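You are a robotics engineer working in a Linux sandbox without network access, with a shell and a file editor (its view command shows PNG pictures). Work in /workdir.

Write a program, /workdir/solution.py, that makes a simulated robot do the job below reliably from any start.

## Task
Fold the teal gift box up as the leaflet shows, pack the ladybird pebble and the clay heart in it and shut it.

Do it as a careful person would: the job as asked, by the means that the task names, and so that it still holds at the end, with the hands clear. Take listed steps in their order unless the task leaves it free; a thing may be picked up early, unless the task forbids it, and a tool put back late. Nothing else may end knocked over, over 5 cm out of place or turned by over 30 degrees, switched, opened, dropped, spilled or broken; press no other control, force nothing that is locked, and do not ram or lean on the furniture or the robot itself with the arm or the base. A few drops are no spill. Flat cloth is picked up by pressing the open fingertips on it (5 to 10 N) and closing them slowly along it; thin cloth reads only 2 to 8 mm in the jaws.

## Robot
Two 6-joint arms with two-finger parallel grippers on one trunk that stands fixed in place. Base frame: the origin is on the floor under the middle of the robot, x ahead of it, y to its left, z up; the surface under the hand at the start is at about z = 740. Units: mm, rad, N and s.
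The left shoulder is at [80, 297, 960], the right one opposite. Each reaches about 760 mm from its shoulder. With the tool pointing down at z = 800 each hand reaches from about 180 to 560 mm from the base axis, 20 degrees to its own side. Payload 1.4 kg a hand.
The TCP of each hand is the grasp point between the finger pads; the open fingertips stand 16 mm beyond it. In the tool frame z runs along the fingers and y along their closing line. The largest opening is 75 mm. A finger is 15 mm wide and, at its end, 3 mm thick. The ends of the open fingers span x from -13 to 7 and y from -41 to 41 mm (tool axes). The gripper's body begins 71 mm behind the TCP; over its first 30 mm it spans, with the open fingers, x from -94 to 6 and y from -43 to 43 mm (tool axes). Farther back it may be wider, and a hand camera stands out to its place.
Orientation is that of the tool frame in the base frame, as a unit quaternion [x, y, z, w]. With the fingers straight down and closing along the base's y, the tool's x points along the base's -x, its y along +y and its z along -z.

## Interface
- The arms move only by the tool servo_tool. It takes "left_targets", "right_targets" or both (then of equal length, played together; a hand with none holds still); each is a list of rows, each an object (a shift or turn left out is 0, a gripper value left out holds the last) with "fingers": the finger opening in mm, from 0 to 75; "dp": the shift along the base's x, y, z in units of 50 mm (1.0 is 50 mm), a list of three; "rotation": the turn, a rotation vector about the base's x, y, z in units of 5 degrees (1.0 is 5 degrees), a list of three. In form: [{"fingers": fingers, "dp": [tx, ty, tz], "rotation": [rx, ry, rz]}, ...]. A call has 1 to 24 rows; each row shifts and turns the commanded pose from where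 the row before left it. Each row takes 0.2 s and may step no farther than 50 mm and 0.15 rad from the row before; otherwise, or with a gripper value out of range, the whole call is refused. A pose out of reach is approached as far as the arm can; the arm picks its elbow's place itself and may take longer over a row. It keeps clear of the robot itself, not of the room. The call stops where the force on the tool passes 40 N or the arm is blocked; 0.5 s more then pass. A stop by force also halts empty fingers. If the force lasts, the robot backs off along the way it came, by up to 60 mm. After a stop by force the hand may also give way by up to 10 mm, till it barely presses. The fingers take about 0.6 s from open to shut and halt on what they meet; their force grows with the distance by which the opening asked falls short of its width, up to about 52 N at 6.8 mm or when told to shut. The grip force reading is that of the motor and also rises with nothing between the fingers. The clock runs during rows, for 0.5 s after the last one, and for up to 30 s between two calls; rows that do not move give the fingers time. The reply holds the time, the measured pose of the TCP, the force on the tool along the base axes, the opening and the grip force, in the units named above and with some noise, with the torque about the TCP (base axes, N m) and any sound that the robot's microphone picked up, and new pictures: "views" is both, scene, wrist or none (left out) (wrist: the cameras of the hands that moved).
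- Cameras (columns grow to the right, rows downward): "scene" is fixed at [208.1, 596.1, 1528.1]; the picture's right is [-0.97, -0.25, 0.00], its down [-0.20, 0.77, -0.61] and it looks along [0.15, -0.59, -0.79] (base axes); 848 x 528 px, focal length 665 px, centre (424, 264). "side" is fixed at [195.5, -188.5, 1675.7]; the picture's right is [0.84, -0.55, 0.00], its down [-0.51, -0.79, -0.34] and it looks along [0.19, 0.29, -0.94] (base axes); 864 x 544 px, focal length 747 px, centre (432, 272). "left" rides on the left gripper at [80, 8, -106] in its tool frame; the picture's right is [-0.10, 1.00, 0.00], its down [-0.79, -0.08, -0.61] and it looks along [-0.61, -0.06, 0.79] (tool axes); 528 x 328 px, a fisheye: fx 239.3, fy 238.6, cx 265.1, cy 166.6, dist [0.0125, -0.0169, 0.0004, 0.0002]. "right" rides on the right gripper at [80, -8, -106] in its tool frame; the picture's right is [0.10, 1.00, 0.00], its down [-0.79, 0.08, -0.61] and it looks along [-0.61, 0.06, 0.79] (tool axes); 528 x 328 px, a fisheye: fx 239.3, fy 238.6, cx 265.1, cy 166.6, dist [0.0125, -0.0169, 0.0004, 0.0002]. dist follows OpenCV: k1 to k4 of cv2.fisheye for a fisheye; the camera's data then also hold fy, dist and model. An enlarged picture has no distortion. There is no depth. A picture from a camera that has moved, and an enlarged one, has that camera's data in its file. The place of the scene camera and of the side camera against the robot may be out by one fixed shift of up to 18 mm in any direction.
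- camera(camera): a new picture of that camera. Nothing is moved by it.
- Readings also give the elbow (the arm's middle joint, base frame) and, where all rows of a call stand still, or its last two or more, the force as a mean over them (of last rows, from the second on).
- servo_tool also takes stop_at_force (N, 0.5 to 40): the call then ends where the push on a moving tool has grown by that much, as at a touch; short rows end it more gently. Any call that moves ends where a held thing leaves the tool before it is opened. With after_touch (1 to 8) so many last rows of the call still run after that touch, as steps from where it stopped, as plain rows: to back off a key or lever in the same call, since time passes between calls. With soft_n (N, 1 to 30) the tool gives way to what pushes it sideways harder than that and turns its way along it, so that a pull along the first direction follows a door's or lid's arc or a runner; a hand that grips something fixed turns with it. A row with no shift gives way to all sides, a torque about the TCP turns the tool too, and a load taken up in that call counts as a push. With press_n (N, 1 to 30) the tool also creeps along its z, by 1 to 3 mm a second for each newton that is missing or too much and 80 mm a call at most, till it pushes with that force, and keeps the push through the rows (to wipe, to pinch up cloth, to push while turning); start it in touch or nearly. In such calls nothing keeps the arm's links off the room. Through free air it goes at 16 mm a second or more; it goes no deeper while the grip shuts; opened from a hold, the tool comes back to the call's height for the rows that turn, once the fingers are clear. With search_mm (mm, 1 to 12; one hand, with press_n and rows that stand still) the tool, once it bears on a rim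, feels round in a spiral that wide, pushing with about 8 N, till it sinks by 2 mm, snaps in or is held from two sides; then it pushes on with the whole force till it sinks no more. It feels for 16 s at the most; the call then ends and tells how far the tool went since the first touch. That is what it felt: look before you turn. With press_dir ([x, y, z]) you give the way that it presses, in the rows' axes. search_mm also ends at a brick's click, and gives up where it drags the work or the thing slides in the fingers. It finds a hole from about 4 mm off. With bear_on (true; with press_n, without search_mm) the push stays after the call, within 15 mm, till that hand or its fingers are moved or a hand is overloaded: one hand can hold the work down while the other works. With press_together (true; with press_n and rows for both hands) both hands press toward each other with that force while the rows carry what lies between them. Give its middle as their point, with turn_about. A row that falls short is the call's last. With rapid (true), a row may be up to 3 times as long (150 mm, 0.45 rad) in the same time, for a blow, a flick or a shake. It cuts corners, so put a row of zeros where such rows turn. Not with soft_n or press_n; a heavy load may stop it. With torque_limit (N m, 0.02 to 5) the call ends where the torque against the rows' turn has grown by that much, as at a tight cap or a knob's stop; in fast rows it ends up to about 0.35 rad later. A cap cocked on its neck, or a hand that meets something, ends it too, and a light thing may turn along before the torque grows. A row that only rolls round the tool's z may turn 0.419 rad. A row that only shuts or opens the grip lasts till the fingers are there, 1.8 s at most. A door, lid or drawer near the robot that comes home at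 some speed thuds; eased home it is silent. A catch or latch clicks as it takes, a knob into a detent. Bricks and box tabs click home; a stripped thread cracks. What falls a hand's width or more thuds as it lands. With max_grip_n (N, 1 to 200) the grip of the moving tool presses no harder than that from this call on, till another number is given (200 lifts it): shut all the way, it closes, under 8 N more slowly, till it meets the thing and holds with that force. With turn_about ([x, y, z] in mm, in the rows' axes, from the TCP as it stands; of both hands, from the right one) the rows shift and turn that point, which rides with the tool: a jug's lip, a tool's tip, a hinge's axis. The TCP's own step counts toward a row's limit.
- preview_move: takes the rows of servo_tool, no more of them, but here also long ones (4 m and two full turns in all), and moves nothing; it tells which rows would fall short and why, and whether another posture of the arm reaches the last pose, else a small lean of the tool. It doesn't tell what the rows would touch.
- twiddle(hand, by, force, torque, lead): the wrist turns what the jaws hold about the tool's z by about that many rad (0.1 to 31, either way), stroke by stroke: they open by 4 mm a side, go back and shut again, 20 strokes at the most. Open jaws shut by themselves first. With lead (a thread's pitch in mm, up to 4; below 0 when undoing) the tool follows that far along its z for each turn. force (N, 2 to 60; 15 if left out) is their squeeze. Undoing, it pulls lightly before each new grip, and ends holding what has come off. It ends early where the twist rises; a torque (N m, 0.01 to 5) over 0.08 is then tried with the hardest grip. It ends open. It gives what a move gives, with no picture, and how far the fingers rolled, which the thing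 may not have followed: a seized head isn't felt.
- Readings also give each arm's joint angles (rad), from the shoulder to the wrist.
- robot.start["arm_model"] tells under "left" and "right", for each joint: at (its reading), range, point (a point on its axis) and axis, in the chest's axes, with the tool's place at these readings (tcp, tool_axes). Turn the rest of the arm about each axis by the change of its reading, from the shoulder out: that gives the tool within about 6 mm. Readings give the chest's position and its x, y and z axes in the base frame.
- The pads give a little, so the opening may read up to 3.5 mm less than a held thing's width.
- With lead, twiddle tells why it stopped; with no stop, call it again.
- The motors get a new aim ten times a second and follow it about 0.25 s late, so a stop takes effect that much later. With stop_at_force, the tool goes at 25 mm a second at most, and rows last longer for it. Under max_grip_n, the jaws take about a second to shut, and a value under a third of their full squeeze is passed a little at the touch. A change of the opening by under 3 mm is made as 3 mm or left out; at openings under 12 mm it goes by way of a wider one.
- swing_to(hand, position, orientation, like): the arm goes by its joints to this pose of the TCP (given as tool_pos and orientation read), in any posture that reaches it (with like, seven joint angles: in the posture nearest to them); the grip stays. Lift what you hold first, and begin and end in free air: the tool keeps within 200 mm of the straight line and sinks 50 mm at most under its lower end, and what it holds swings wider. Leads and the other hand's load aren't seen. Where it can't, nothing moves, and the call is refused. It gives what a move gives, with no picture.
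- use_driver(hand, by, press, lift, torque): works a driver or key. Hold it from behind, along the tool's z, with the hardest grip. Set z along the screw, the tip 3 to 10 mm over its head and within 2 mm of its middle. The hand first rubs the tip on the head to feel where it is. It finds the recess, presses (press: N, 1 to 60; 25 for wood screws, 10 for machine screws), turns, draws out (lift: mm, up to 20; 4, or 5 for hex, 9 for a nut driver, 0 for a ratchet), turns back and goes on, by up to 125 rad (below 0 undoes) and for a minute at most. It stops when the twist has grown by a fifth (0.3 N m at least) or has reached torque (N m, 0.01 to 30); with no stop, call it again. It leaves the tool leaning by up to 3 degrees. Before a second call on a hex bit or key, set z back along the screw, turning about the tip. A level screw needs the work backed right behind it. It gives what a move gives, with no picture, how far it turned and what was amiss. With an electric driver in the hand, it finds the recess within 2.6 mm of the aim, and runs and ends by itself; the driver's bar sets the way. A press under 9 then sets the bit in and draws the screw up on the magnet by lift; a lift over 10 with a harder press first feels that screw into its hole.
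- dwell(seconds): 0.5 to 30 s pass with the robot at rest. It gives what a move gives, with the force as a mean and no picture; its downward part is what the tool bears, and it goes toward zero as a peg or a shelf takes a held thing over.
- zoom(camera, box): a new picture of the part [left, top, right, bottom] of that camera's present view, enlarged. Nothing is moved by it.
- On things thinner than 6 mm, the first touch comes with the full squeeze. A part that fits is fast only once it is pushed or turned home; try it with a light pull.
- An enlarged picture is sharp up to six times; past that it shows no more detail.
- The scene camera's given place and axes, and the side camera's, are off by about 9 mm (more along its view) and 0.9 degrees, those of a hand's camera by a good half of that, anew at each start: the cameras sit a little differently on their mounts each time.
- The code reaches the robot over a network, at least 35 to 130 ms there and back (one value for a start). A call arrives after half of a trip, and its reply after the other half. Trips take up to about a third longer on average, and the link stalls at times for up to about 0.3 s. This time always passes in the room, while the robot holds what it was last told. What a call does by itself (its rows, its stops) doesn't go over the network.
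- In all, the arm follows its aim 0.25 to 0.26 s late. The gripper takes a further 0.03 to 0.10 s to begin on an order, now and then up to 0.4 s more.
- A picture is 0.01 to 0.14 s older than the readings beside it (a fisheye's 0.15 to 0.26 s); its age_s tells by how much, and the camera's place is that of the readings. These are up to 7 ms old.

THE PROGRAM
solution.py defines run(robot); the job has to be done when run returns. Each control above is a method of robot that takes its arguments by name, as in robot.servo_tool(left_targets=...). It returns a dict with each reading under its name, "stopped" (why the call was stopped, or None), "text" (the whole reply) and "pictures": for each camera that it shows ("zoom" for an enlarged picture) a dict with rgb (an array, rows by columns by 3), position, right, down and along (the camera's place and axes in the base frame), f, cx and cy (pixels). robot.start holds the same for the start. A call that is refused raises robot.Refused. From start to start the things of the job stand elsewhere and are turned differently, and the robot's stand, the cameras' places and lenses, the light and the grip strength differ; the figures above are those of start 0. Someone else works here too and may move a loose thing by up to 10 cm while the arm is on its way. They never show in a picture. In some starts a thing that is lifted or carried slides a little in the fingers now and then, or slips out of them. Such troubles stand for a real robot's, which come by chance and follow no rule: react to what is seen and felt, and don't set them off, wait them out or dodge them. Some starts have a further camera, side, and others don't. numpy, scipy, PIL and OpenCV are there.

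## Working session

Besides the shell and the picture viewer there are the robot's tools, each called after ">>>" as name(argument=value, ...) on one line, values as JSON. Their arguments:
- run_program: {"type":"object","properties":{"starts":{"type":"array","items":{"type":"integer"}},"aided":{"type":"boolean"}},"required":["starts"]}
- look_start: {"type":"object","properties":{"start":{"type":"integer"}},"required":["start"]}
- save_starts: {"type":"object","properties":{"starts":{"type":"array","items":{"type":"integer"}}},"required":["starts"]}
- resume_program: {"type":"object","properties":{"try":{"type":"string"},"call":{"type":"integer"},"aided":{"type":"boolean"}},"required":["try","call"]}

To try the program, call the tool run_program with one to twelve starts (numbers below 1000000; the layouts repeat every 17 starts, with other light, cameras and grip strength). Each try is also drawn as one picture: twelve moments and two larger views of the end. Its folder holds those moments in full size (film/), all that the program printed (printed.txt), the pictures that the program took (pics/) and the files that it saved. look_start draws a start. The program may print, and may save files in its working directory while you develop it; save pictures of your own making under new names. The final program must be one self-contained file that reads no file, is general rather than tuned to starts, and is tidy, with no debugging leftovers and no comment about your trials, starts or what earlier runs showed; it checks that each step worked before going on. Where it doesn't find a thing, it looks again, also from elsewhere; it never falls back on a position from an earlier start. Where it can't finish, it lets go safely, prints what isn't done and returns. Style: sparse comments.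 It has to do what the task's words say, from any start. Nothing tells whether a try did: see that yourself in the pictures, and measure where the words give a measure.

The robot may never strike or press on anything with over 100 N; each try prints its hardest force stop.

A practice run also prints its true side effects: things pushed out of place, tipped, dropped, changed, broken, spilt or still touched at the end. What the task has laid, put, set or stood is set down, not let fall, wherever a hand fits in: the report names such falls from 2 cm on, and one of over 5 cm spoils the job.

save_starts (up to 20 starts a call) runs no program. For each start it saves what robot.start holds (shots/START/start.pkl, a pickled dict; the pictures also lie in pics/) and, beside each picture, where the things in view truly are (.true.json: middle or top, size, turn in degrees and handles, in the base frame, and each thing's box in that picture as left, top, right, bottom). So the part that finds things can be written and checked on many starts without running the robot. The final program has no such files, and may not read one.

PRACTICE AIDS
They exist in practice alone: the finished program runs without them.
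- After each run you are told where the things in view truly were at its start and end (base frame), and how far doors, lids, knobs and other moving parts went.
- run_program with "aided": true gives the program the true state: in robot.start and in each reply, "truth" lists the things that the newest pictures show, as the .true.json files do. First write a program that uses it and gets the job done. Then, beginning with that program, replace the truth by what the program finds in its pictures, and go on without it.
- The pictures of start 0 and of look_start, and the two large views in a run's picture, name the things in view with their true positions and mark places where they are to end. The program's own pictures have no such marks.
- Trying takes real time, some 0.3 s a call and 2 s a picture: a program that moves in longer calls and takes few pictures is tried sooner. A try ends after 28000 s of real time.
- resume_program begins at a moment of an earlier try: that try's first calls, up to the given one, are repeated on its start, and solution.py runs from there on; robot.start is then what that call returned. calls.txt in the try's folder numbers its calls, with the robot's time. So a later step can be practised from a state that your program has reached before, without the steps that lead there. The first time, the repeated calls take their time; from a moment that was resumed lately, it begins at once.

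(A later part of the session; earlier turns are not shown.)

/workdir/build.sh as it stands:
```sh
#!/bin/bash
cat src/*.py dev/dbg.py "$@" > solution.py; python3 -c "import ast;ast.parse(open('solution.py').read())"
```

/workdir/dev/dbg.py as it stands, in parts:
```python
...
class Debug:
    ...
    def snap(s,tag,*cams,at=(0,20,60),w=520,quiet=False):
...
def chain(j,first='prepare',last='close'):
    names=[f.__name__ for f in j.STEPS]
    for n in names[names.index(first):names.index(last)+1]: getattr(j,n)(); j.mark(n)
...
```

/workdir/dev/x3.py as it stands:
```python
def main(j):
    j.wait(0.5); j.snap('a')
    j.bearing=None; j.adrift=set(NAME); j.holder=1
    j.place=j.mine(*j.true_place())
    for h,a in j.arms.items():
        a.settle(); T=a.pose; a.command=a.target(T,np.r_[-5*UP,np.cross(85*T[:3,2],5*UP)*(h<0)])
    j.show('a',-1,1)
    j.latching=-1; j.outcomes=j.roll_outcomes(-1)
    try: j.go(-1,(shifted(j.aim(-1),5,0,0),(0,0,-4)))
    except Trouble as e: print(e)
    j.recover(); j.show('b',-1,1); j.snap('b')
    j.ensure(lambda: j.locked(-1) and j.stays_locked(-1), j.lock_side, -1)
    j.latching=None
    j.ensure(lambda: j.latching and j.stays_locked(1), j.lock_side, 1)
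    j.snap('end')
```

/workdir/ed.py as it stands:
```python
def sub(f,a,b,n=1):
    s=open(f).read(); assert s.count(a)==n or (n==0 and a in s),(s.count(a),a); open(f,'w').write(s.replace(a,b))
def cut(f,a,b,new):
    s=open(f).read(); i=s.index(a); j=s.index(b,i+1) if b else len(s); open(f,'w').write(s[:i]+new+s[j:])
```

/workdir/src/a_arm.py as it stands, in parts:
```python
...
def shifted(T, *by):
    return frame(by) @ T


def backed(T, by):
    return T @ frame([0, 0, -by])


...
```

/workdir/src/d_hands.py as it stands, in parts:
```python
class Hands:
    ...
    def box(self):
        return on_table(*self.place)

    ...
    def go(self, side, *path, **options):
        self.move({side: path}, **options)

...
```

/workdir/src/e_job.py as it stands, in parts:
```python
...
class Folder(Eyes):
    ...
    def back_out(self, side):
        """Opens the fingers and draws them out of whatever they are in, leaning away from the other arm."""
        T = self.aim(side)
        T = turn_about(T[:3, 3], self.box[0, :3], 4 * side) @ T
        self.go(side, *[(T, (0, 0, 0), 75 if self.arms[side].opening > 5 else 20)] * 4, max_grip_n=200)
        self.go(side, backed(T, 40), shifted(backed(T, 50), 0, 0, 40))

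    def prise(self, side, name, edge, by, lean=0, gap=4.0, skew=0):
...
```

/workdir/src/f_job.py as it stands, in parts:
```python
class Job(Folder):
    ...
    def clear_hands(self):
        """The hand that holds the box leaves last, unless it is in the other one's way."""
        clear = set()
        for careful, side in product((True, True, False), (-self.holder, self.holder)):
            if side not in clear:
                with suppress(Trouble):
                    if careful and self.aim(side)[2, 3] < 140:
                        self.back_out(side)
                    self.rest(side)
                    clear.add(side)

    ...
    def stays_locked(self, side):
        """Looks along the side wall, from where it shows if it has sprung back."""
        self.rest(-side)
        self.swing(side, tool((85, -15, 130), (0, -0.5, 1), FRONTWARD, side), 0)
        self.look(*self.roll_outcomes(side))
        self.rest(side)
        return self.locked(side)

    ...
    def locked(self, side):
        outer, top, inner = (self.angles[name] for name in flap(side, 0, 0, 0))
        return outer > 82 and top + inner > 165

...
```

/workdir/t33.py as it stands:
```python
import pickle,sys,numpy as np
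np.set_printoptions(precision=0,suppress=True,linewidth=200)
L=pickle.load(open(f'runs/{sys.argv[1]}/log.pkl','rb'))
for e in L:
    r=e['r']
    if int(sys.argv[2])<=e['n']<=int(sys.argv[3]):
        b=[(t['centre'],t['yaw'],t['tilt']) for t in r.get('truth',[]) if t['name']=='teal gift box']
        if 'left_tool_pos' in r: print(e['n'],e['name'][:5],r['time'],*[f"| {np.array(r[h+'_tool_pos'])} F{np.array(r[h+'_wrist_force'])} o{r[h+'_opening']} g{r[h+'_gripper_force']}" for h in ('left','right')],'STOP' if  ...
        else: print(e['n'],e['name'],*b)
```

```bash
cd /workdir; python3 - <<'EOF'
from ed import *
sub('src/e_job.py','self.box[0, :3], 4 * side)','self.box[0, :3], 8 * side)')
sub('src/f_job.py','product((True, True, False)','product((True, True, True, False)')
sub('dev/x3.py','lambda: j.locked(-1) and j.stays_locked(-1)','lambda: j.stays_locked(-1)')
sub('dev/x3.py',"j.snap('end')","j.snap('end'); chain(j,'pack_items')")
EOF
./build.sh runs/117_start36/mark_lockright1.txt dev/x3.py
```

```text
(no output)
```

>>> resume_program(try="116_start36", call=368, aided=true)

```text
start 36: the program ran to its end; ended at 1163 s after 267 calls; force stops 0; side effects: none; picture: runs/127_start36/film.png
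truly, at the start (base frame, mm): teal gift box middle [276.0, 8.0, 741.0], turned -94.0 degrees; ladybird pebble middle [392.0, 143.0, 751.0], turned 69.0 degrees; teal gift box inside top [280.0, 8.0, 743.0], turned -94.0 degrees; clay heart middle [447.0, -345.0, 748.0], turned -122.0 degrees; teal gift box right wall top middle [266.0, -139.0, 741.0], turned to -0.0 degrees (shut 90.0, open 0.0); teal gift box right outer wall middle [268.0, -106.0, 741.0], turned to -0.0 degrees (shut 90.0, open 0.0); teal gift box right inner wall middle [263.0, -172.0, 741.0], turned to -0.0 degrees (shut 90.0, open 0.0); teal gift box right back ear middle [347.0, -99.0, 741.0], turned to 0.0 degrees (shut 90.0, open 0.0); teal gift box left outer wall middle [284.0, 122.0, 741.0], turned to -0.0 degrees (shut 90.0, open 0.0); teal gift box left front ear middle [205.0, 115.0, 741.0], turned to -0.0 degrees (shut 90.0, open 0.0); teal gift box left wall top middle [287.0, 156.0, 741.0], turned to -0.0 degrees (shut 90.0, open 0.0); teal gift box right front ear middle [191.0, -87.0, 741.0], turned to -0.0 degrees (shut 90.0, open 0.0); teal gift box right lid wing middle [426.0, -97.0, 741.0], turned to 0.0 degrees (shut 90.0, open 0.0); teal gift box front wall middle [197.0, 14.0, 741.0], turned to 0.0 degrees (shut 90.0, open 0.0); teal gift box left inner wall middle [289.0, 188.0, 741.0], turned to -0.0 degrees (shut 90.0, open 0.0); teal gift box left back ear middle [361.0, 104.0, 741.0], turned to 0.0 degrees (shut 90.0, open 0.0)
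truly, at the end (base frame, mm): teal gift box middle [427.0, 2.0, 741.0], turned -90.0 degrees; ladybird pebble middle [426.0, 26.0, 754.0], turned 177.0 degrees; teal gift box inside top [431.0, 2.0, 743.0], turned -90.0 degrees; clay heart middle [426.0, -17.0, 751.0], turned 138.0 degrees; teal gift box left wall top middle [427.0, 82.0, 803.0], turned to 90.1 degrees (shut 90.0, open 0.0); teal gift box right wall top middle [427.0, -78.0, 802.0], turned to 90.8 degrees (shut 90.0, open 0.0); teal gift box left outer wall middle [427.0, 86.0, 772.0], turned to 89.6 degrees (shut 90.0, open 0.0); teal gift box left inner wall middle [427.0, 78.0, 773.0], turned to 89.3 degrees (shut 90.0, open 0.0); teal gift box left lid wing middle [429.0, 73.0, 778.0], turned to 93.1 degrees (shut 90.0, open 0.0); teal gift box right outer wall middle [427.0, -82.0, 772.0], turned to 89.5 degrees (shut 90.0, open 0.0); teal gift box right inner wall middle [427.0, -74.0, 773.0], turned to 88.5 degrees (shut 90.0, open 0.0); teal gift box right lid wing middle [428.0, -68.0, 778.0], turned to 94.4 degrees (shut 90.0, open 0.0); teal gift box lid middle [427.0, 2.0, 800.0], turned to 91.5 degrees (shut 90.0, open 0.0); teal gift box front wall middle [377.0, 2.0, 772.0], turned to 89.2 degrees (shut 90.0, open 0.0); teal gift box tuck flap middle [380.0, 2.0, 771.0], turned to 88.1 degrees (shut 90.0, open 0.0); teal gift box back wall middle [475.0, 2.0, 772.0], turned to 91.2 degrees (shut 90.0, open 0.0)
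truly, parts that move: teal gift box right wall top turns from 90 (shut) to 0 (open) degrees: -0 at the start, -0 to 93.2 on the way, 90.8 at the end; teal gift box right outer wall turns from 90 (shut) to 0 (open) degrees: -0 at the start, -0 to 90.4 on the way, 89.5 at the end; teal gift box right inner wall turns from 90 (shut) to 0 (open) degrees: -0 at the start, -0 to 92.7 on the way, 88.5 at the end; teal gift box right back ear turns from 90 (shut) to 0 (open) degrees: 0 at the start, 0 to 90 on the way, 89.4 at the end; teal gift box left outer wall turns from 90 (shut) to 0 (open) degrees: -0 at the start, -0 to 90.5 on the way, 89.6 at the end; teal gift box left front ear turns from 90 (shut) to 0 (open) degrees: -0 at the start, -0 to 91.2 on the way, 91.2 at the end; teal gift box left wall top turns from 90 (shut) to 0 (open) degrees: -0 at the start, -0 to 93 on the way, 90.1 at the end; teal gift box right front ear turns from 90 (shut) to 0 (open) degrees: -0 at the start, -0 to 90 on the way, 89.4 at the end
```

```bash
cd /workdir; cp bak/solution_116.py solution.py; python3 sm.py 127 . 60; python3 t33.py 127_start36 343 353
```

```text
== runs/127_start36
342 a [430, -10] -90 0 tL=71 iL=109
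 >> 343 left hand out of reach, approached as far as the arm can: row 1 (row 1: the arm would meet the other arm; short by 8.0 mm and 0.017 rad)
a move was out of reach
 >> 344 left hand out of reach, approached as far as the arm can: row 1 (row 1: the arm would meet the other arm; short by 21 mm and 0.105 rad)
359 recover [392 62 -92] oL=40 tL=32 iL=58 | front=-11 feL=8 beL=10 tL=-11 iL=17 wR=3 BAD
360 b [396, 60] -93 0 front=89 tL=32 iL=58
366 stays_locked [392 62 -92] front=89 tL=32 iL=58 | err [2. 0.3 0.1] feL=6 tL=-12 iL=13 BAD
383 push [420 3.9 -89 ] tL=32 iL=58 | feL=6 tL=-11 iL=14 BAD
392 lock_side [421 4.7 -88] tL=32 iL=58 | back=-2 feL=6 tL=-12 iL=13 BAD
397 roll [425, 1.0] -90 0 back=89 tL=40 iL=118
 >> 399 heard: click
401 latch [426, 1.0] -91 0 back=89
413 stays_locked [422 5.2 -89] back=89 | err [ 2.7 0.7 -0.1] tL=-4 iL=4
423 lock_side [423 4. -89] | tL=-4
438 stays_locked [424 3.9 -89] | err [ 2. -0.8 -0.1] tR=-4 iR=4
440 end [427, 1.0] -90 0
444 ladybird pebble [ 517 250 -212] 751 0 err [0.7 1.6] -178
447 follow [-247 94 6. ] miss [1.1 5.7 3.2] lead [0. 0. 0.]
448 follow [-247 94 6. ] miss [0.1 1.5 0.5] lead [0.6 3.4 1.9]
459 packed [423 4. -89] front=90 | tR=-4 iR=4
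461 inside [427, 1.0] -90 0
461 ladybird pebble 1024
465 clay heart [ 504 -295 -193] 748 0 err [ 0.3 -2.5] 1
468 follow [306 84 6.] miss [0.2 6. 2.7] lead [0. 0. 0.]
469 follow [306 84 6.] miss [-0.1 1.1 0.9] lead [0.1 3.6 1.6]
480 packed [423 4.2 -89] | tR=-4 iR=4
482 inside [427, 1.0] -90 0
482 clay heart 1448
488 pack_items [423 4.1 -89] | tR=-4 iR=4
496 hold_tray [423 4.1 -89] | tR=-4 iR=4
504 tuck [427, 1.0] -90 0 lid=-4 tuck=79
511 turn_tuck [423 4. -89] back=91 tuck=44 | back=-2 lid=3 tR=-4 iR=4
518 tuck [427, 1.0] -90 0 back=87 lid=-8 tuck=104
525 turn_tuck [423 4. -89] tuck=59 | tuck=2 tR=-4 iR=4
530 wing [427, 1.0, 743] -90 1 tuck=59 wR=163
536 turn_wing [424 4.2 -89] tuck=59 wR=94 | tuck=2 tR=-4 iR=4
545 fold_lid [424 4.2 -89] tuck=59 | tuck=2 tR=-4 iR=4
553 hold_tray [423 6. -89] tuck=59 | tuck=2 tR=-4
558 wing [427, 3.0, 743] -90 1 tuck=58 wL=161
564 turn_wing [424 6. -89] tuck=58 | err [ 2.6 -0.2 0.1] tuck=2 tR=-4
573 fold_lid [423 6.1 -89] tuck=58 | tuck=2
579 shut_lid [424 5.9 -89] tuck=58 | tuck=2
583 follow [ 0. 40 175] miss [-0.6 1.1 0.3] lead [0. 0. 0.]
584 follow [ 0. 36 160] miss [-1.4 3.2 -0.3] lead [-0.4 0.7 0.2]
585 follow [ 0. 35 145] miss [-1.3 2.3 -4.1] lead [-1.2 2.6 -0. ]
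586 follow [ 0. 18 137] miss [0.8 4.5 5.4] lead [-2. 4. -2.5]
587 follow [ 0. 5.3 126] miss [ 0.9 -3.9 -1.3] lead [-1.5 6.7 0.8]
588 follow [ 0. -5.6 114] miss [ 0.7 -4.5 -1.2] lead [-1. 4.3 0. ]
589 follow [ 0. -13 100] miss [ 0.8 -5.3 -3.3] lead [-0.6 1.6 -0.7]
590 follow [ 0. -17 85] miss [ 0.6 -4.5 -4.7] lead [-0.1 -1.5 -2.6]
591 follow [ 0. -18 70] miss [-0. -3.7 -5.8] lead [ 0.3 -4.3 -5.5]
593 shut [427, 2.0] -90 0 lid=61 tuck=127
598 shut [427, 2.0] -90 0 lid=92 tuck=88
606 shut_lid [423 5.1 -89] lid=92 tuck=88
343 servo 720.6 | [448.  58. 776.] F[0. 2. 9.] o12.9 g5.4 | [407. -87. 796.] F[ 1. -2.  3.] o9.0 g27.0  ([430.0, -10.0, 742.0], -90.0, 0)
344 servo 721.9 | [444.  58. 772.] F[1. 0. 6.] o74.5 g0.0 | [405. -83. 796.] F[ 0. -1.  4.] o9.0 g26.7  ([427.0, -4.0, 741.0], -89.0, 0)
345 servo 723.7 | [444.  58. 773.] F[-1.  0.  6.] o74.5 g0.0 | [407. -79. 796.] F[ 2.  2. -2.] o75.0 g0.1  ([426.0, -4.0, 741.0], -89.0, 0)
346 servo 725.0 | [444.  58. 773.] F[-0. -0.  6.] o74.8 g0.0 | [374. -84. 873.] F[ 1. -1. -3.] o75.0 g0.1  ([426.0, -4.0, 741.0], -89.0, 0)
347 servo 728.3 | [444.  59. 773.] F[-0. -0.  6.] o74.5 g0.2 | [ 382. -238.  908.] F[-4.  1. -1.] o0.0 g40.3  ([426.0, -4.0, 741.0], -89.0, 0)
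348 swing 729.1 | [444.  59. 773.] F[ 0. -0.  6.] o74.5 g0.0 | [ 382. -246.  904.] F[1. 0. 0.] o0.0 g40.4  ([426.0, -4.0, 741.0], -89.0, 0)
349 servo 730.7 | [444.  62. 774.] F[ 2. -3.  2.] o74.5 g0.1 | [ 382. -246.  904.] F[-1.  1.  1.] o0.0 g40.0  ([424.0, -3.0, 749.0], -90.0, 5)
350 servo 732.1 | [392.  74. 830.] F[ 2. -3. -3.] o74.8 g0.0 | [ 382. -246.  904.] F[-1.  1. -0.] o0.0 g41.1  ([408.0, 0.0, 741.0], -88.0, 0)
351 servo 734.9 | [369. 256. 888.] F[-2. -0. -2.] o0.0 g38.3 | [ 382. -246.  904.] F[-1.  1.  0.] o0.0 g40.7  ([396.0, 60.0, 741.0], -93.0, 0)
352 swing 735.7 | [384. 246. 901.] F[3. 1. 0.] o0.0 g38.2 | [ 382. -246.  904.] F[-1.  0. -0.] o0.0 g40.4  ([396.0, 60.0, 741.0], -93.0, 0)
353 dwell 736.8 | [384. 245. 901.] F[ 1.  0. -2.] o0.0 g38.1 | [ 382. -246.  904.] F[-0.  1. -1.] o0.0 g40.4  ([396.0, 60.0, 741.0], -93.0, 0)
```

```bash
cd /workdir; python3 - <<'EOF'
from ed import *
sub('src/e_job.py','''        self.go(side, backed(T, 40), shifted(backed(T, 50), 0, 0, 40))
''','''        T = backed(T, 45)
        self.go(side, T, shifted(T, 0, 0, max(20, 120 - T[2, 3])))
''')
EOF
echo 'def main(j): chain(j)' > dev/x3.py; ./build.sh dev/x3.py; cp -r src bak/src_128
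```

```text
(no output)
```

>>> run_program(starts=[44,45,46,47,48,49,50,51,52,53], aided=true)

```text
start 44: the program ran to its end; ended at 802 s after 445 calls; force stops 0; side effects: none; picture: runs/128_start44/film.png
truly, at the start (base frame, mm): teal gift box middle [509.0, -59.0, 741.0], turned 89.0 degrees; ladybird pebble middle [409.0, 195.0, 751.0], turned -150.0 degrees; teal gift box inside top [505.0, -59.0, 743.0], turned 89.0 degrees; clay heart middle [355.0, -268.0, 748.0], turned -180.0 degrees; teal gift box right lid wing middle [353.0, 37.0, 741.0], turned to 0.0 degrees (shut 90.0, open 0.0); teal gift box right back ear middle [432.0, 43.0, 741.0], turned to 0.0 degrees (shut 90.0, open 0.0); teal gift box left lid wing middle [351.0, -151.0, 741.0], turned to 0.0 degrees (shut 90.0, open 0.0); teal gift box lid middle [352.0, -57.0, 741.0], turned to -0.0 degrees (shut 90.0, open 0.0); teal gift box tuck flap middle [278.0, -56.0, 741.0], turned to -0.0 degrees (shut 90.0, open 0.0); teal gift box left back ear middle [430.0, -159.0, 741.0], turned to 0.0 degrees (shut 90.0, open 0.0); teal gift box back wall middle [430.0, -58.0, 741.0], turned to -0.0 degrees (shut 90.0, open 0.0); teal gift box right wall top middle [511.0, 89.0, 741.0], turned to -0.0 degrees (shut 90.0, open 0.0); teal gift box right outer wall middle [510.0, 55.0, 741.0], turned to -0.0 degrees (shut 90.0, open 0.0); teal gift box right inner wall middle [511.0, 122.0, 741.0], turned to -0.0 degrees (shut 90.0, open 0.0); teal gift box left wall top middle [508.0, -207.0, 741.0], turned to -0.0 degrees (shut 90.0, open 0.0); teal gift box left inner wall middle [507.0, -240.0, 741.0], turned to -0.0 degrees (shut 90.0, open 0.0)
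truly, at the end (base frame, mm): teal gift box middle [425.0, -23.0, 741.0], turned -87.0 degrees; ladybird pebble middle [587.0, 201.0, 751.0], turned 60.0 degrees; teal gift box inside top [429.0, -23.0, 743.0], turned -87.0 degrees; clay heart middle [513.0, -330.0, 748.0], turned 168.0 degrees; teal gift box right inner wall middle [435.0, -202.0, 751.0], turned to 19.5 degrees (shut 90.0, open 0.0); teal gift box left inner wall middle [416.0, 155.0, 754.0], turned to 20.4 degrees (shut 90.0, open 0.0); teal gift box right wall top middle [433.0, -171.0, 742.0], turned to -0.5 degrees (shut 90.0, open 0.0); teal gift box right front ear middle [394.0, -105.0, 775.0], turned to 89.9 degrees (shut 90.0, open 0.0); teal gift box left wall top middle [418.0, 125.0, 742.0], turned to 0.7 degrees (shut 90.0, open 0.0); teal gift box right outer wall middle [431.0, -137.0, 742.0], turned to 0.2 degrees (shut 90.0, open 0.0); teal gift box right back ear middle [475.0, -100.0, 777.0], turned to 90.1 degrees (shut 90.0, open 0.0); teal gift box right lid wing middle [535.0, -112.0, 834.0], turned to 0.2 degrees (shut 90.0, open 0.0); teal gift box left outer wall middle [420.0, 91.0, 742.0], turned to 0.8 degrees (shut 90.0, open 0.0); teal gift box left lid wing middle [525.0, 76.0, 834.0], turned to 0.0 degrees (shut 90.0, open 0.0); teal gift box left front ear middle [385.0, 52.0, 775.0], turned to 99.2 degrees (shut 90.0, open 0.0); teal gift box left back ear middle [467.0, 55.0, 777.0], turned to 100.5 degrees (shut 90.0, open 0.0)
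truly, parts that move: teal gift box right lid wing turns from 90 (shut) to 0 (open) degrees: 0 at the start, 0 to 4.3 on the way, 0.2 at the end; teal gift box right back ear turns from 90 (shut) to 0 (open) degrees: 0 at the start, -0.7 to 163.8 on the way, 90.1 at the end; teal gift box left lid wing turns from 90 (shut) to 0 (open) degrees: 0 at the start, 0 to 0 on the way, 0 at the end; teal gift box lid turns from 90 (shut) to 0 (open) degrees: -0 at the start, -1.1 to 7.8 on the way, 0.2 at the end; teal gift box tuck flap turns from 90 (shut) to 0 (open) degrees: -0 at the start, -0.2 to -0 on the way, -0.1 at the end; teal gift box left back ear turns from 90 (shut) to 0 (open) degrees: 0 at the start, -0.7 to 172 on the way, 100.5 at the end; teal gift box back wall turns from 90 (shut) to 0 (open) degrees: -0 at the start, -0 to 77.4 on the way, 58.9 at the end; teal gift box right wall top turns from 90 (shut) to 0 (open) degrees: -0 at the start, -0.6 to 5.8 on the way, -0.5 at the end

start 45: the program ran to its end; ended at 1046 s after 566 calls; force stops 0; side effects: gift box left side is still touched; gift box left inner is still touched; picture: runs/128_start45/film.png
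truly, at the start (base frame, mm): teal gift box middle [487.0, 58.0, 741.0], turned -80.0 degrees; ladybird pebble middle [484.0, 374.0, 751.0], turned 109.0 degrees; teal gift box inside top [491.0, 59.0, 743.0], turned -80.0 degrees; clay heart middle [560.0, -196.0, 748.0], turned -106.0 degrees; teal gift box left front ear middle [393.0, 144.0, 741.0], turned to -0.0 degrees (shut 90.0, open 0.0); teal gift box left wall top middle [462.0, 204.0, 741.0], turned to -0.0 degrees (shut 90.0, open 0.0); teal gift box left outer wall middle [468.0, 170.0, 741.0], turned to -0.0 degrees (shut 90.0, open 0.0); teal gift box left inner wall middle [456.0, 236.0, 741.0], turned to -0.0 degrees (shut 90.0, open 0.0); teal gift box front wall middle [409.0, 44.0, 741.0], turned to 0.0 degrees (shut 90.0, open 0.0); teal gift box left back ear middle [547.0, 171.0, 741.0], turned to 0.0 degrees (shut 90.0, open 0.0); white one-by-four window frame middle [472.0, -393.0, 761.0], turned 93.0 degrees; black one-by-two brick middle [468.0, -474.0, 752.0], turned -88.0 degrees; teal gift box back wall middle [566.0, 72.0, 741.0], turned to -0.0 degrees (shut 90.0, open 0.0); teal gift box right front ear middle [428.0, -55.0, 741.0], turned to -0.0 degrees (shut 90.0, open 0.0); teal gift box left lid wing middle [626.0, 178.0, 741.0], turned to 0.0 degrees (shut 90.0, open 0.0); teal gift box right outer wall middle [507.0, -54.0, 741.0], turned to -0.0 degrees (shut 90.0, open 0.0)
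truly, at the end (base frame, mm): teal gift box middle [425.0, -3.0, 742.0], turned -89.0 degrees; ladybird pebble middle [425.0, 24.0, 754.0], turned -179.0 degrees; teal gift box inside top [429.0, -3.0, 743.0], turned -89.0 degrees; clay heart middle [423.0, -22.0, 752.0], turned 139.0 degrees; teal gift box left front ear middle [396.0, 77.0, 770.0], turned to 89.4 degrees (shut 90.0, open 0.0); teal gift box left wall top middle [423.0, 77.0, 802.0], turned to 93.3 degrees (shut 90.0, open 0.0); teal gift box left inner wall middle [423.0, 74.0, 772.0], turned to 87.1 degrees (shut 90.0, open 0.0); teal gift box left outer wall middle [423.0, 81.0, 772.0], turned to 89.6 degrees (shut 90.0, open 0.0); teal gift box left back ear middle [450.0, 78.0, 770.0], turned to 89.4 degrees (shut 90.0, open 0.0); teal gift box front wall middle [376.0, -4.0, 772.0], turned to 90.1 degrees (shut 90.0, open 0.0); teal gift box left lid wing middle [470.0, 92.0, 850.0], turned to -1.3 degrees (shut 90.0, open 0.0); teal gift box back wall middle [473.0, -2.0, 772.0], turned to 90.9 degrees (shut 90.0, open 0.0); teal gift box lid middle [472.0, -2.0, 850.0], turned to 0.4 degrees (shut 90.0, open 0.0); teal gift box tuck flap middle [449.0, -2.0, 914.0], turned to 50.1 degrees (shut 90.0, open 0.0); teal gift box right inner wall middle [426.0, -79.0, 772.0], turned to 86.4 degrees (shut 90.0, open 0.0); teal gift box right front ear middle [399.0, -83.0, 770.0], turned to 89.4 degrees (shut 90.0, open 0.0)
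truly, parts that move: teal gift box left front ear turns from 90 (shut) to 0 (open) degrees: -0 at the start, -0 to 171.9 on the way, 89.4 at the end; teal gift box left wall top turns from 90 (shut) to 0 (open) degrees: -0 at the start, -0.3 to 93.3 on the way, 93.3 at the end; teal gift box left outer wall turns from 90 (shut) to 0 (open) degrees: -0 at the start, -1 to 90.4 on the way, 89.6 at the end; teal gift box left inner wall turns from 90 (shut) to 0 (open) degrees: -0 at the start, -0 to 137.4 on the way, 87.1 at the end; teal gift box front wall turns from 90 (shut) to 0 (open) degrees: 0 at the start, 0 to 123.3 on the way, 90.1 at the end; teal gift box left back ear turns from 90 (shut) to 0 (open) degrees: 0 at the start, -1 to 167.3 on the way, 89.4 at the end; teal gift box back wall turns from 90 (shut) to 0 (open) degrees: -0 at the start, -0 to 93 on the way, 90.9 at the end; teal gift box right front ear turns from 90 (shut) to 0 (open) degrees: -0 at the start, -0 to 171.9 on the way, 89.4 at the end

start 46: the program ran to its end; ended at 1081 s after 615 calls; force stops 0; side effects: none; picture: runs/128_start46/film.png
truly, at the start (base frame, mm): teal gift box middle [323.0, -4.0, 741.0], turned -64.0 degrees; ladybird pebble middle [442.0, 220.0, 751.0], turned 170.0 degrees; teal gift box inside top [326.0, -3.0, 743.0], turned -64.0 degrees; clay heart middle [434.0, -254.0, 748.0], turned -10.0 degrees; black one-by-two brick middle [318.0, -524.0, 752.0], turned -88.0 degrees; white one-by-four window frame middle [322.0, -443.0, 761.0], turned 93.0 degrees; orange three-by-eight building plate middle [399.0, -475.0, 745.0], turned 89.0 degrees; pink two-by-three brick middle [473.0, -513.0, 752.0], turned 89.0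 degrees; mercury ball middle [373.0, 713.0, 773.0], turned -170.0 degrees; pink two-by-three brick middle [474.0, -435.0, 752.0], turned -88.0 degrees; white two-by-three brick middle [539.0, -530.0, 752.0], turned 93.0 degrees; light blue two-by-four brick middle [537.0, -444.0, 752.0], turned -87.0 degrees; white two-by-three brick middle [538.0, -612.0, 752.0], turned 88.0 degrees; neptune ball middle [523.0, 713.0, 781.0], turned -170.0 degrees; painting block middle [448.0, 745.0, 750.0], turned -90.0 degrees; teal gift box right inner wall middle [402.0, -167.0, 741.0], turned to -0.0 degrees (shut 90.0, open 0.0)
truly, at the end (base frame, mm): teal gift box middle [421.0, 10.0, 741.0], turned -92.0 degrees; ladybird pebble middle [421.0, 35.0, 754.0], turned 174.0 degrees; teal gift box inside top [425.0, 10.0, 743.0], turned -92.0 degrees; clay heart middle [422.0, -20.0, 751.0], turned -45.0 degrees; teal gift box left wall top middle [424.0, 90.0, 802.0], turned to 92.8 degrees (shut 90.0, open 0.0); teal gift box right wall top middle [419.0, -70.0, 802.0], turned to 93.2 degrees (shut 90.0, open 0.0); teal gift box left front ear middle [396.0, 91.0, 771.0], turned to 90.0 degrees (shut 90.0, open 0.0); teal gift box left outer wall middle [424.0, 94.0, 772.0], turned to 89.6 degrees (shut 90.0, open 0.0); teal gift box left inner wall middle [423.0, 86.0, 773.0], turned to 86.5 degrees (shut 90.0, open 0.0); teal gift box left lid wing middle [425.0, 81.0, 778.0], turned to 94.1 degrees (shut 90.0, open 0.0); teal gift box right outer wall middle [419.0, -73.0, 772.0], turned to 89.6 degrees (shut 90.0, open 0.0); teal gift box right front ear middle [391.0, -69.0, 771.0], turned to 89.4 degrees (shut 90.0, open 0.0); teal gift box left back ear middle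 [451.0, 89.0, 770.0], turned to 90.0 degrees (shut 90.0, open 0.0); teal gift box right inner wall middle [419.0, -66.0, 772.0], turned to 86.2 degrees (shut 90.0, open 0.0); teal gift box right lid wing middle [421.0, -60.0, 778.0], turned to 94.5 degrees (shut 90.0, open 0.0); teal gift box right back ear middle [446.0, -71.0, 770.0], turned to 89.4 degrees (shut 90.0, open 0.0)
truly, parts that move: teal gift box right inner wall turns from 90 (shut) to 0 (open) degrees: -0 at the start, -0 to 114.6 on the way, 86.2 at the end; teal gift box left inner wall turns from 90 (shut) to 0 (open) degrees: -0 at the start, -0 to 138.2 on the way, 86.5 at the end; teal gift box left wall top turns from 90 (shut) to 0 (open) degrees: -0 at the start, -0.4 to 94.1 on the way, 92.8 at the end; teal gift box left back ear turns from 90 (shut) to 0 (open) degrees: 0 at the start, -0.7 to 170.5 on the way, 90 at the end; teal gift box left lid wing turns from 90 (shut) to 0 (open) degrees: 0 at the start, -9.8 to 162.2 on the way, 94.1 at the end; teal gift box left outer wall turns from 90 (shut) to 0 (open) degrees: -0 at the start, -1.7 to 90.5 on the way, 89.6 at the end; teal gift box right front ear turns from 90 (shut) to 0 (open) degrees: -0 at the start, -0 to 171.8 on the way, 89.4 at the end; teal gift box right wall top turns from 90 (shut) to 0 (open) degrees: -0 at the start, -0 to 94.7 on the way, 93.2 at the end

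start 47: the program ran to its end; ended at 1133 s after 621 calls; force stops 0; side effects: none; picture: runs/128_start47/film.png
truly, at the start (base frame, mm): teal gift box middle [411.0, -40.0, 741.0], turned 98.0 degrees; ladybird pebble middle [541.0, 274.0, 751.0], turned 123.0 degrees; teal gift box inside top [407.0, -40.0, 743.0], turned 98.0 degrees; clay heart middle [537.0, -362.0, 748.0], turned -79.0 degrees; teal gift box left lid wing middle [269.0, -155.0, 741.0], turned to 0.0 degrees (shut 90.0, open 0.0); teal gift box left back ear middle [348.0, -151.0, 741.0], turned to 0.0 degrees (shut 90.0, open 0.0); teal gift box lid middle [255.0, -62.0, 741.0], turned to -0.0 degrees (shut 90.0, open 0.0); mercury ball middle [423.0, 663.0, 773.0], turned -170.0 degrees; teal gift box back wall middle [333.0, -51.0, 741.0], turned to -0.0 degrees (shut 90.0, open 0.0); teal gift box left outer wall middle [427.0, -153.0, 741.0], turned to -0.0 degrees (shut 90.0, open 0.0); teal gift box tuck flap middle [182.0, -72.0, 741.0], turned to -0.0 degrees (shut 90.0, open 0.0); teal gift box left wall top middle [432.0, -186.0, 741.0], turned to -0.0 degrees (shut 90.0, open 0.0); teal gift box left inner wall middle [437.0, -219.0, 741.0], turned to -0.0 degrees (shut 90.0, open 0.0); teal gift box right lid wing middle [243.0, 31.0, 741.0], turned to 0.0 degrees (shut 90.0, open 0.0); teal gift box right back ear middle [320.0, 50.0, 741.0], turned to 0.0 degrees (shut 90.0, open 0.0); teal gift box left front ear middle [503.0, -129.0, 741.0], turned to -0.0 degrees (shut 90.0, open 0.0)
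truly, at the end (base frame, mm): teal gift box middle [427.0, -2.0, 741.0], turned -90.0 degrees; ladybird pebble middle [429.0, 23.0, 754.0], turned -178.0 degrees; teal gift box inside top [431.0, -2.0, 743.0], turned -90.0 degrees; teal gift box right wall top middle [427.0, -82.0, 802.0], turned to 91.5 degrees (shut 90.0, open 0.0); teal gift box left wall top middle [426.0, 78.0, 802.0], turned to 92.8 degrees (shut 90.0, open 0.0); teal gift box right front ear middle [399.0, -83.0, 771.0], turned to 89.4 degrees (shut 90.0, open 0.0); teal gift box left front ear middle [398.0, 77.0, 771.0], turned to 90.0 degrees (shut 90.0, open 0.0); teal gift box right outer wall middle [427.0, -86.0, 772.0], turned to 89.6 degrees (shut 90.0, open 0.0); teal gift box left outer wall middle [426.0, 81.0, 772.0], turned to 89.6 degrees (shut 90.0, open 0.0); teal gift box right inner wall middle [427.0, -79.0, 773.0], turned to 87.8 degrees (shut 90.0, open 0.0); teal gift box left inner wall middle [426.0, 74.0, 773.0], turned to 86.5 degrees (shut 90.0, open 0.0); teal gift box right lid wing middle [429.0, -73.0, 778.0], turned to 94.3 degrees (shut 90.0, open 0.0); teal gift box left lid wing middle [428.0, 68.0, 778.0], turned to 93.5 degrees (shut 90.0, open 0.0); teal gift box right back ear middle [454.0, -82.0, 770.0], turned to 89.4 degrees (shut 90.0, open 0.0); teal gift box left back ear middle [453.0, 78.0, 770.0], turned to 90.0 degrees (shut 90.0, open 0.0); teal gift box lid middle [427.0, -2.0, 800.0], turned to 91.5 degrees (shut 90.0, open 0.0)
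truly, parts that move: teal gift box left lid wing turns from 90 (shut) to 0 (open) degrees: 0 at the start, -6.4 to 161.8 on the way, 93.5 at the end; teal gift box left back ear turns from 90 (shut) to 0 (open) degrees: 0 at the start, -0.9 to 165.8 on the way, 90 at the end; teal gift box lid turns from 90 (shut) to 0 (open) degrees: -0 at the start, -9.2 to 91.5 on the way, 91.5 at the end; teal gift box back wall turns from 90 (shut) to 0 (open) degrees: -0 at the start, -0.1 to 93 on the way, 91.2 at the end; teal gift box left outer wall turns from 90 (shut) to 0 (open) degrees: -0 at the start, -2.1 to 90.4 on the way, 89.6 at the end; teal gift box tuck flap turns from 90 (shut) to 0 (open) degrees: -0 at the start, -0 to 129.5 on the way, 88.1 at the end; teal gift box left wall top turns from 90 (shut) to 0 (open) degrees: -0 at the start, -0.4 to 94.1 on the way, 92.8 at the end; teal gift box left inner wall turns from 90 (shut) to 0 (open) degrees: -0 at the start, -0 to 137.1 on the way, 86.5 at the end

start 48: the program ran to its end; ended at 1000 s after 561 calls; force stops 0; side effects: none; picture: runs/128_start48/film.png
truly, at the start (base frame, mm): teal gift box middle [399.0, 114.0, 741.0], turned -90.0 degrees; ladybird pebble middle [596.0, 260.0, 751.0], turned -159.0 degrees; teal gift box inside top [403.0, 114.0, 743.0], turned -90.0 degrees; clay heart middle [479.0, -266.0, 748.0], turned 64.0 degrees; mercury ball middle [423.0, 663.0, 773.0], turned -170.0 degrees; teal gift box right front ear middle [321.0, 13.0, 741.0], turned to -0.0 degrees (shut 90.0, open 0.0); teal gift box right inner wall middle [399.0, -67.0, 741.0], turned to -0.0 degrees (shut 90.0, open 0.0); teal gift box right wall top middle [399.0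, -34.0, 741.0], turned to -0.0 degrees (shut 90.0, open 0.0); teal gift box right outer wall middle [399.0, 0.0, 741.0], turned to -0.0 degrees (shut 90.0, open 0.0); teal gift box front wall middle [320.0, 114.0, 741.0], turned to 0.0 degrees (shut 90.0, open 0.0); painting block middle [498.0, 695.0, 750.0], turned -90.0 degrees; teal gift box right back ear middle [477.0, 13.0, 741.0], turned to 0.0 degrees (shut 90.0, open 0.0); neptune ball middle [573.0, 663.0, 781.0], turned -170.0 degrees; teal gift box left inner wall middle [400.0, 295.0, 741.0], turned to -0.0 degrees (shut 90.0, open 0.0); teal gift box back wall middle [479.0, 114.0, 741.0], turned to -0.0 degrees (shut 90.0, open 0.0); teal gift box left front ear middle [322.0, 216.0, 741.0], turned to -0.0 degrees (shut 90.0, open 0.0)
truly, at the end (base frame, mm): teal gift box middle [435.0, 0.0, 741.0], turned -87.0 degrees; ladybird pebble middle [432.0, 26.0, 754.0], turned -175.0 degrees; clay heart middle [438.0, -30.0, 751.0], turned -42.0 degrees; teal gift box left wall top middle [432.0, 80.0, 802.0], turned to 92.7 degrees (shut 90.0, open 0.0); teal gift box right wall top middle [439.0, -80.0, 802.0], turned to 91.6 degrees (shut 90.0, open 0.0); teal gift box left outer wall middle [432.0, 84.0, 772.0], turned to 89.6 degrees (shut 90.0, open 0.0); teal gift box right front ear middle [411.0, -81.0, 771.0], turned to 89.4 degrees (shut 90.0, open 0.0); teal gift box left front ear middle [404.0, 79.0, 771.0], turned to 90.0 degrees (shut 90.0, open 0.0); teal gift box right outer wall middle [439.0, -83.0, 772.0], turned to 89.5 degrees (shut 90.0, open 0.0); teal gift box left inner wall middle [432.0, 77.0, 773.0], turned to 86.6 degrees (shut 90.0, open 0.0); teal gift box left lid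 wing middle [434.0, 71.0, 778.0], turned to 93.2 degrees (shut 90.0, open 0.0); teal gift box right inner wall middle [439.0, -76.0, 773.0], turned to 87.7 degrees (shut 90.0, open 0.0); teal gift box right lid wing middle [440.0, -70.0, 778.0], turned to 93.7 degrees (shut 90.0, open 0.0); teal gift box left back ear middle [459.0, 81.0, 770.0], turned to 90.0 degrees (shut 90.0, open 0.0); teal gift box right back ear middle [466.0, -78.0, 770.0], turned to 89.4 degrees (shut 90.0, open 0.0); teal gift box lid middle [436.0, 0.0, 800.0], turned to 91.5 degrees (shut 90.0, open 0.0)
truly, parts that move: teal gift box right front ear turns from 90 (shut) to 0 (open) degrees: -0 at the start, -0 to 171.9 on the way, 89.4 at the end; teal gift box right inner wall turns from 90 (shut) to 0 (open) degrees: -0 at the start, -0 to 137.4 on the way, 87.7 at the end; teal gift box right wall top turns from 90 (shut) to 0 (open) degrees: -0 at the start, -0.1 to 93.8 on the way, 91.6 at the end; teal gift box right outer wall turns from 90 (shut) to 0 (open) degrees: -0 at the start, -0.1 to 90.5 on the way, 89.5 at the end; teal gift box front wall turns from 90 (shut) to 0 (open) degrees: 0 at the start, 0 to 124.2 on the way, 89.2 at the end; teal gift box right back ear turns from 90 (shut) to 0 (open) degrees: 0 at the start, -0.6 to 170 on the way, 89.4 at the end; teal gift box left inner wall turns from 90 (shut) to 0 (open) degrees: -0 at the start, -0 to 139 on the way, 86.6 at the end; teal gift box back wall turns from 90 (shut) to 0 (open) degrees: -0 at the start, -0 to 93 on the way, 91.2 at the end

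start 49: the program ran to its end; ended at 1061 s after 626 calls; force stops 0; side effects: none; picture: runs/128_start49/film.png
truly, at the start (base frame, mm): teal gift box middle [329.0, -64.0, 741.0], turned -66.0 degrees; ladybird pebble middle [378.0, 255.0, 751.0], turned -70.0 degrees; teal gift box inside top [333.0, -63.0, 743.0], turned -66.0 degrees; clay heart middle [424.0, -325.0, 748.0], turned -148.0 degrees; teal gift box left inner wall middle [255.0, 100.0, 741.0], turned to -0.0 degrees (shut 90.0, open 0.0); teal gift box left wall top middle [268.0, 70.0, 741.0], turned to -0.0 degrees (shut 90.0, open 0.0); teal gift box left outer wall middle [282.0, 40.0, 741.0], turned to -0.0 degrees (shut 90.0, open 0.0); teal gift box left back ear middle [359.0, 60.0, 741.0], turned to 0.0 degrees (shut 90.0, open 0.0); teal gift box left front ear middle [216.0, -4.0, 741.0], turned to -0.0 degrees (shut 90.0, open 0.0); white one-by-four window frame middle [322.0, -493.0, 761.0], turned 93.0 degrees; black one-by-two brick middle [318.0, -574.0, 752.0], turned -88.0 degrees; teal gift box left lid wing middle [434.0, 86.0, 741.0], turned to 0.0 degrees (shut 90.0, open 0.0); teal gift box back wall middle [402.0, -32.0, 741.0], turned to -0.0 degrees (shut 90.0, open 0.0); teal gift box front wall middle [257.0, -97.0, 741.0], turned to 0.0 degrees (shut 90.0, open 0.0); orange three-by-eight building plate middle [399.0, -525.0, 745.0], turned 89.0 degrees; teal gift box lid middle [473.0, 0.0, 741.0], turned to -0.0 degrees (shut 90.0, open 0.0)
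truly, at the end (base frame, mm): teal gift box middle [417.0, -9.0, 741.0], turned -87.0 degrees; ladybird pebble middle [416.0, 17.0, 754.0], turned 7.0 degrees; teal gift box inside top [421.0, -8.0, 743.0], turned -87.0 degrees; clay heart middle [424.0, -325.0, 748.0], turned -148.0 degrees; teal gift box left lid wing middle [464.0, 88.0, 850.0], turned to -1.4 degrees (shut 90.0, open 0.0); white one-by-four window frame middle [322.0, -493.0, 761.0], turned 93.0 degrees; teal gift box right lid wing middle [473.0, -100.0, 850.0], turned to -0.6 degrees (shut 90.0, open 0.0); teal gift box left wall top middle [413.0, 71.0, 803.0], turned to 89.4 degrees (shut 90.0, open 0.0); teal gift box right wall top middle [421.0, -89.0, 802.0], turned to 93.0 degrees (shut 90.0, open 0.0); teal gift box right front ear middle [394.0, -90.0, 771.0], turned to 89.4 degrees (shut 90.0, open 0.0); teal gift box left front ear middle [386.0, 70.0, 771.0], turned to 89.4 degrees (shut 90.0, open 0.0); teal gift box left outer wall middle [413.0, 75.0, 772.0], turned to 89.5 degrees (shut 90.0, open 0.0); teal gift box right outer wall middle [422.0, -92.0, 772.0], turned to 89.6 degrees (shut 90.0, open 0.0); teal gift box left inner wall middle [413.0, 68.0, 773.0], turned to 89.9 degrees (shut 90.0, open 0.0); teal gift box right inner wall middle [421.0, -85.0, 772.0], turned to 86.4 degrees (shut 90.0, open 0.0); teal gift box left back ear middle [441.0, 73.0, 771.0], turned to 89.4 degrees (shut 90.0, open 0.0)
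truly, parts that move: teal gift box left inner wall turns from 90 (shut) to 0 (open) degrees: -0 at the start, -0 to 137.9 on the way, 89.9 at the end; teal gift box left wall top turns from 90 (shut) to 0 (open) degrees: -0 at the start, -0.3 to 92.2 on the way, 89.4 at the end; teal gift box left outer wall turns from 90 (shut) to 0 (open) degrees: -0 at the start, -1 to 90.5 on the way, 89.5 at the end; teal gift box left back ear turns from 90 (shut) to 0 (open) degrees: 0 at the start, -0.7 to 171.9 on the way, 89.4 at the end; teal gift box left front ear turns from 90 (shut) to 0 (open) degrees: -0 at the start, -0 to 165.9 on the way, 89.4 at the end; teal gift box left lid wing turns from 90 (shut) to 0 (open) degrees: 0 at the start, -3 to 0 on the way, -1.4 at the end; teal gift box back wall turns from 90 (shut) to 0 (open) degrees: -0 at the start, -0 to 93 on the way, 89.6 at the end; teal gift box front wall turns from 90 (shut) to 0 (open) degrees: 0 at the start, 0 to 122.8 on the way, 89.9 at the end

start 50: the program ran to its end; ended at 1246 s after 686 calls; force stops 1, the hardest at 40 N; side effects: none; picture: runs/128_start50/film.png
truly, at the start (base frame, mm): teal gift box middle [510.0, 73.0, 741.0], turned 116.0 degrees; ladybird pebble middle [507.0, 266.0, 751.0], turned 7.0 degrees; teal gift box inside top [506.0, 71.0, 743.0], turned 116.0 degrees; clay heart middle [466.0, -190.0, 748.0], turned -73.0 degrees; teal gift box right inner wall middle [431.0, 235.0, 741.0], turned to -0.0 degrees (shut 90.0, open 0.0); teal gift box right wall top middle [445.0, 206.0, 741.0], turned to -0.0 degrees (shut 90.0, open 0.0); teal gift box right outer wall middle [460.0, 175.0, 741.0], turned to -0.0 degrees (shut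 90.0, open 0.0); white one-by-four window frame middle [422.0, -493.0, 761.0], turned 93.0 degrees; teal gift box right back ear middle [395.0, 130.0, 741.0], turned to 0.0 degrees (shut 90.0, open 0.0); teal gift box right lid wing middle [327.0, 89.0, 741.0], turned to 0.0 degrees (shut 90.0, open 0.0); teal gift box right front ear middle [536.0, 198.0, 741.0], turned to -0.0 degrees (shut 90.0, open 0.0); black one-by-two brick middle [418.0, -574.0, 752.0], turned -88.0 degrees; teal gift box back wall middle [438.0, 38.0, 741.0], turned to -0.0 degrees (shut 90.0, open 0.0); orange three-by-eight building plate middle [499.0, -525.0, 745.0], turned 89.0 degrees; teal gift box lid middle [368.0, 4.0, 741.0], turned to -0.0 degrees (shut 90.0, open 0.0); teal gift box front wall middle [581.0, 107.0, 741.0], turned to 0.0 degrees (shut 90.0, open 0.0)
truly, at the end (base frame, mm): teal gift box middle [426.0, 2.0, 741.0], turned -88.0 degrees; ladybird pebble middle [426.0, 26.0, 754.0], turned 4.0 degrees; teal gift box inside top [430.0, 2.0, 743.0], turned -88.0 degrees; clay heart middle [429.0, -29.0, 751.0], turned -43.0 degrees; teal gift box left wall top middle [423.0, 82.0, 803.0], turned to 89.1 degrees (shut 90.0, open 0.0); teal gift box right wall top middle [428.0, -79.0, 802.0], turned to 90.5 degrees (shut 90.0, open 0.0); teal gift box left outer wall middle [423.0, 85.0, 772.0], turned to 89.6 degrees (shut 90.0, open 0.0); teal gift box left front ear middle [395.0, 81.0, 771.0], turned to 90.0 degrees (shut 90.0, open 0.0); teal gift box left inner wall middle [423.0, 78.0, 773.0], turned to 90.2 degrees (shut 90.0, open 0.0); teal gift box left lid wing middle [425.0, 72.0, 778.0], turned to 94.9 degrees (shut 90.0, open 0.0); teal gift box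 right front ear middle [400.0, -79.0, 771.0], turned to 89.5 degrees (shut 90.0, open 0.0); teal gift box left back ear middle [450.0, 82.0, 770.0], turned to 90.1 degrees (shut 90.0, open 0.0); teal gift box right outer wall middle [429.0, -82.0, 772.0], turned to 89.5 degrees (shut 90.0, open 0.0); teal gift box right inner wall middle [428.0, -75.0, 773.0], turned to 88.8 degrees (shut 90.0, open 0.0); teal gift box right lid wing middle [430.0, -69.0, 778.0], turned to 94.6 degrees (shut 90.0, open 0.0); teal gift box right back ear middle [455.0, -78.0, 770.0], turned to 89.4 degrees (shut 90.0, open 0.0)
truly, parts that move: teal gift box right inner wall turns from 90 (shut) to 0 (open) degrees: -0 at the start, -0 to 137.2 on the way, 88.8 at the end; teal gift box right wall top turns from 90 (shut) to 0 (open) degrees: -0 at the start, -0.1 to 92.9 on the way, 90.5 at the end; teal gift box right outer wall turns from 90 (shut) to 0 (open) degrees: -0 at the start, -0.1 to 90.5 on the way, 89.5 at the end; teal gift box right back ear turns from 90 (shut) to 0 (open) degrees: 0 at the start, -0.8 to 163.2 on the way, 89.4 at the end; teal gift box right lid wing turns from 90 (shut) to 0 (open) degrees: 0 at the start, -0.3 to 163 on the way, 94.6 at the end; teal gift box right front ear turns from 90 (shut) to 0 (open) degrees: -0 at the start, -0 to 172 on the way, 89.5 at the end; teal gift box back wall turns from 90 (shut) to 0 (open) degrees: -0 at the start, -0 to 93 on the way, 91.2 at the end; teal gift box lid turns from 90 (shut) to 0 (open) degrees: -0 at the start, -9.3 to 91.5 on the way, 91.5 at the end

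start 51: the program ran to its end; ended at 1084 s after 601 calls; force stops 1, the hardest at 55 N; side effects: none; picture: runs/128_start51/film.png
truly, at the start (base frame, mm): teal gift box middle [275.0, 98.0, 741.0], turned -55.0 degrees; ladybird pebble middle [363.0, 325.0, 751.0], turned -64.0 degrees; teal gift box inside top [279.0, 100.0, 743.0], turned -55.0 degrees; clay heart middle [402.0, -165.0, 748.0], turned -148.0 degrees; teal gift box right front ear middle [269.0, -30.0, 741.0], turned to -0.0 degrees (shut 90.0, open 0.0); teal gift box left back ear middle [282.0, 226.0, 741.0], turned to 0.0 degrees (shut 90.0, open 0.0); teal gift box left lid wing middle [351.0, 265.0, 741.0], turned to 0.0 degrees (shut 90.0, open 0.0); teal gift box right outer wall middle [340.0, 4.0, 741.0], turned to -0.0 degrees (shut 90.0, open 0.0); teal gift box right wall top middle [360.0, -24.0, 741.0], turned to -0.0 degrees (shut 90.0, open 0.0); teal gift box back wall middle [341.0, 143.0, 741.0], turned to -0.0 degrees (shut 90.0, open 0.0); teal gift box front wall middle [210.0, 53.0, 741.0], turned to 0.0 degrees (shut 90.0, open 0.0); teal gift box lid middle [405.0, 188.0, 741.0], turned to -0.0 degrees (shut 90.0, open 0.0); teal gift box right inner wall middle [379.0, -51.0, 741.0], turned to -0.0 degrees (shut 90.0, open 0.0); teal gift box left outer wall middle [210.0, 191.0, 741.0], turned to -0.0 degrees (shut 90.0, open 0.0); teal gift box left wall top middle [191.0, 219.0, 741.0], turned to -0.0 degrees (shut 90.0, open 0.0); teal gift box right back ear middle [397.0, 59.0, 741.0], turned to 0.0 degrees (shut 90.0, open 0.0)
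truly, at the end (base frame, mm): teal gift box middle [440.0, 7.0, 741.0], turned -92.0 degrees; ladybird pebble middle [441.0, 33.0, 754.0], turned -3.0 degrees; clay heart middle [436.0, -13.0, 751.0], turned 136.0 degrees; teal gift box left wall top middle [443.0, 87.0, 803.0], turned to 90.0 degrees (shut 90.0, open 0.0); teal gift box right wall top middle [437.0, -73.0, 802.0], turned to 92.0 degrees (shut 90.0, open 0.0); teal gift box left front ear middle [415.0, 88.0, 771.0], turned to 90.0 degrees (shut 90.0, open 0.0); teal gift box left outer wall middle [443.0, 90.0, 772.0], turned to 89.6 degrees (shut 90.0, open 0.0); teal gift box left inner wall middle [443.0, 83.0, 773.0], turned to 89.3 degrees (shut 90.0, open 0.0); teal gift box left lid wing middle [444.0, 78.0, 778.0], turned to 92.6 degrees (shut 90.0, open 0.0); teal gift box right front ear middle [409.0, -72.0, 771.0], turned to 89.4 degrees (shut 90.0, open 0.0); teal gift box right outer wall middle [437.0, -77.0, 772.0], turned to 89.6 degrees (shut 90.0, open 0.0); teal gift box left back ear middle [470.0, 86.0, 770.0], turned to 90.1 degrees (shut 90.0, open 0.0); teal gift box right inner wall middle [437.0, -70.0, 773.0], turned to 87.3 degrees (shut 90.0, open 0.0); teal gift box right lid wing middle [439.0, -63.0, 778.0], turned to 95.2 degrees (shut 90.0, open 0.0); pink two-by-three brick middle [424.0, -435.0, 752.0], turned -88.0 degrees; teal gift box lid middle [440.0, 7.0, 800.0], turned to 91.5 degrees (shut 90.0, open 0.0)
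truly, parts that move: teal gift box right front ear turns from 90 (shut) to 0 (open) degrees: -0 at the start, -0 to 171 on the way, 89.4 at the end; teal gift box left back ear turns from 90 (shut) to 0 (open) degrees: 0 at the start, -0.6 to 172 on the way, 90.1 at the end; teal gift box left lid wing turns from 90 (shut) to 0 (open) degrees: 0 at the start, -6.8 to 160.4 on the way, 92.6 at the end; teal gift box right outer wall turns from 90 (shut) to 0 (open) degrees: -0 at the start, -0.1 to 90.5 on the way, 89.6 at the end; teal gift box right wall top turns from 90 (shut) to 0 (open) degrees: -0 at the start, -0 to 93.7 on the way, 92 at the end; teal gift box back wall turns from 90 (shut) to 0 (open) degrees: -0 at the start, -0 to 93 on the way, 91.2 at the end; teal gift box front wall turns from 90 (shut) to 0 (open) degrees: 0 at the start, 0 to 129.4 on the way, 89.2 at the end; teal gift box lid turns from 90 (shut) to 0 (open) degrees: -0 at the start, -7.2 to 91.5 on the way, 91.5 at the end

start 52: the program ran to its end; ended at 1006 s after 567 calls; force stops 0; side effects: none; picture: runs/128_start52/film.png
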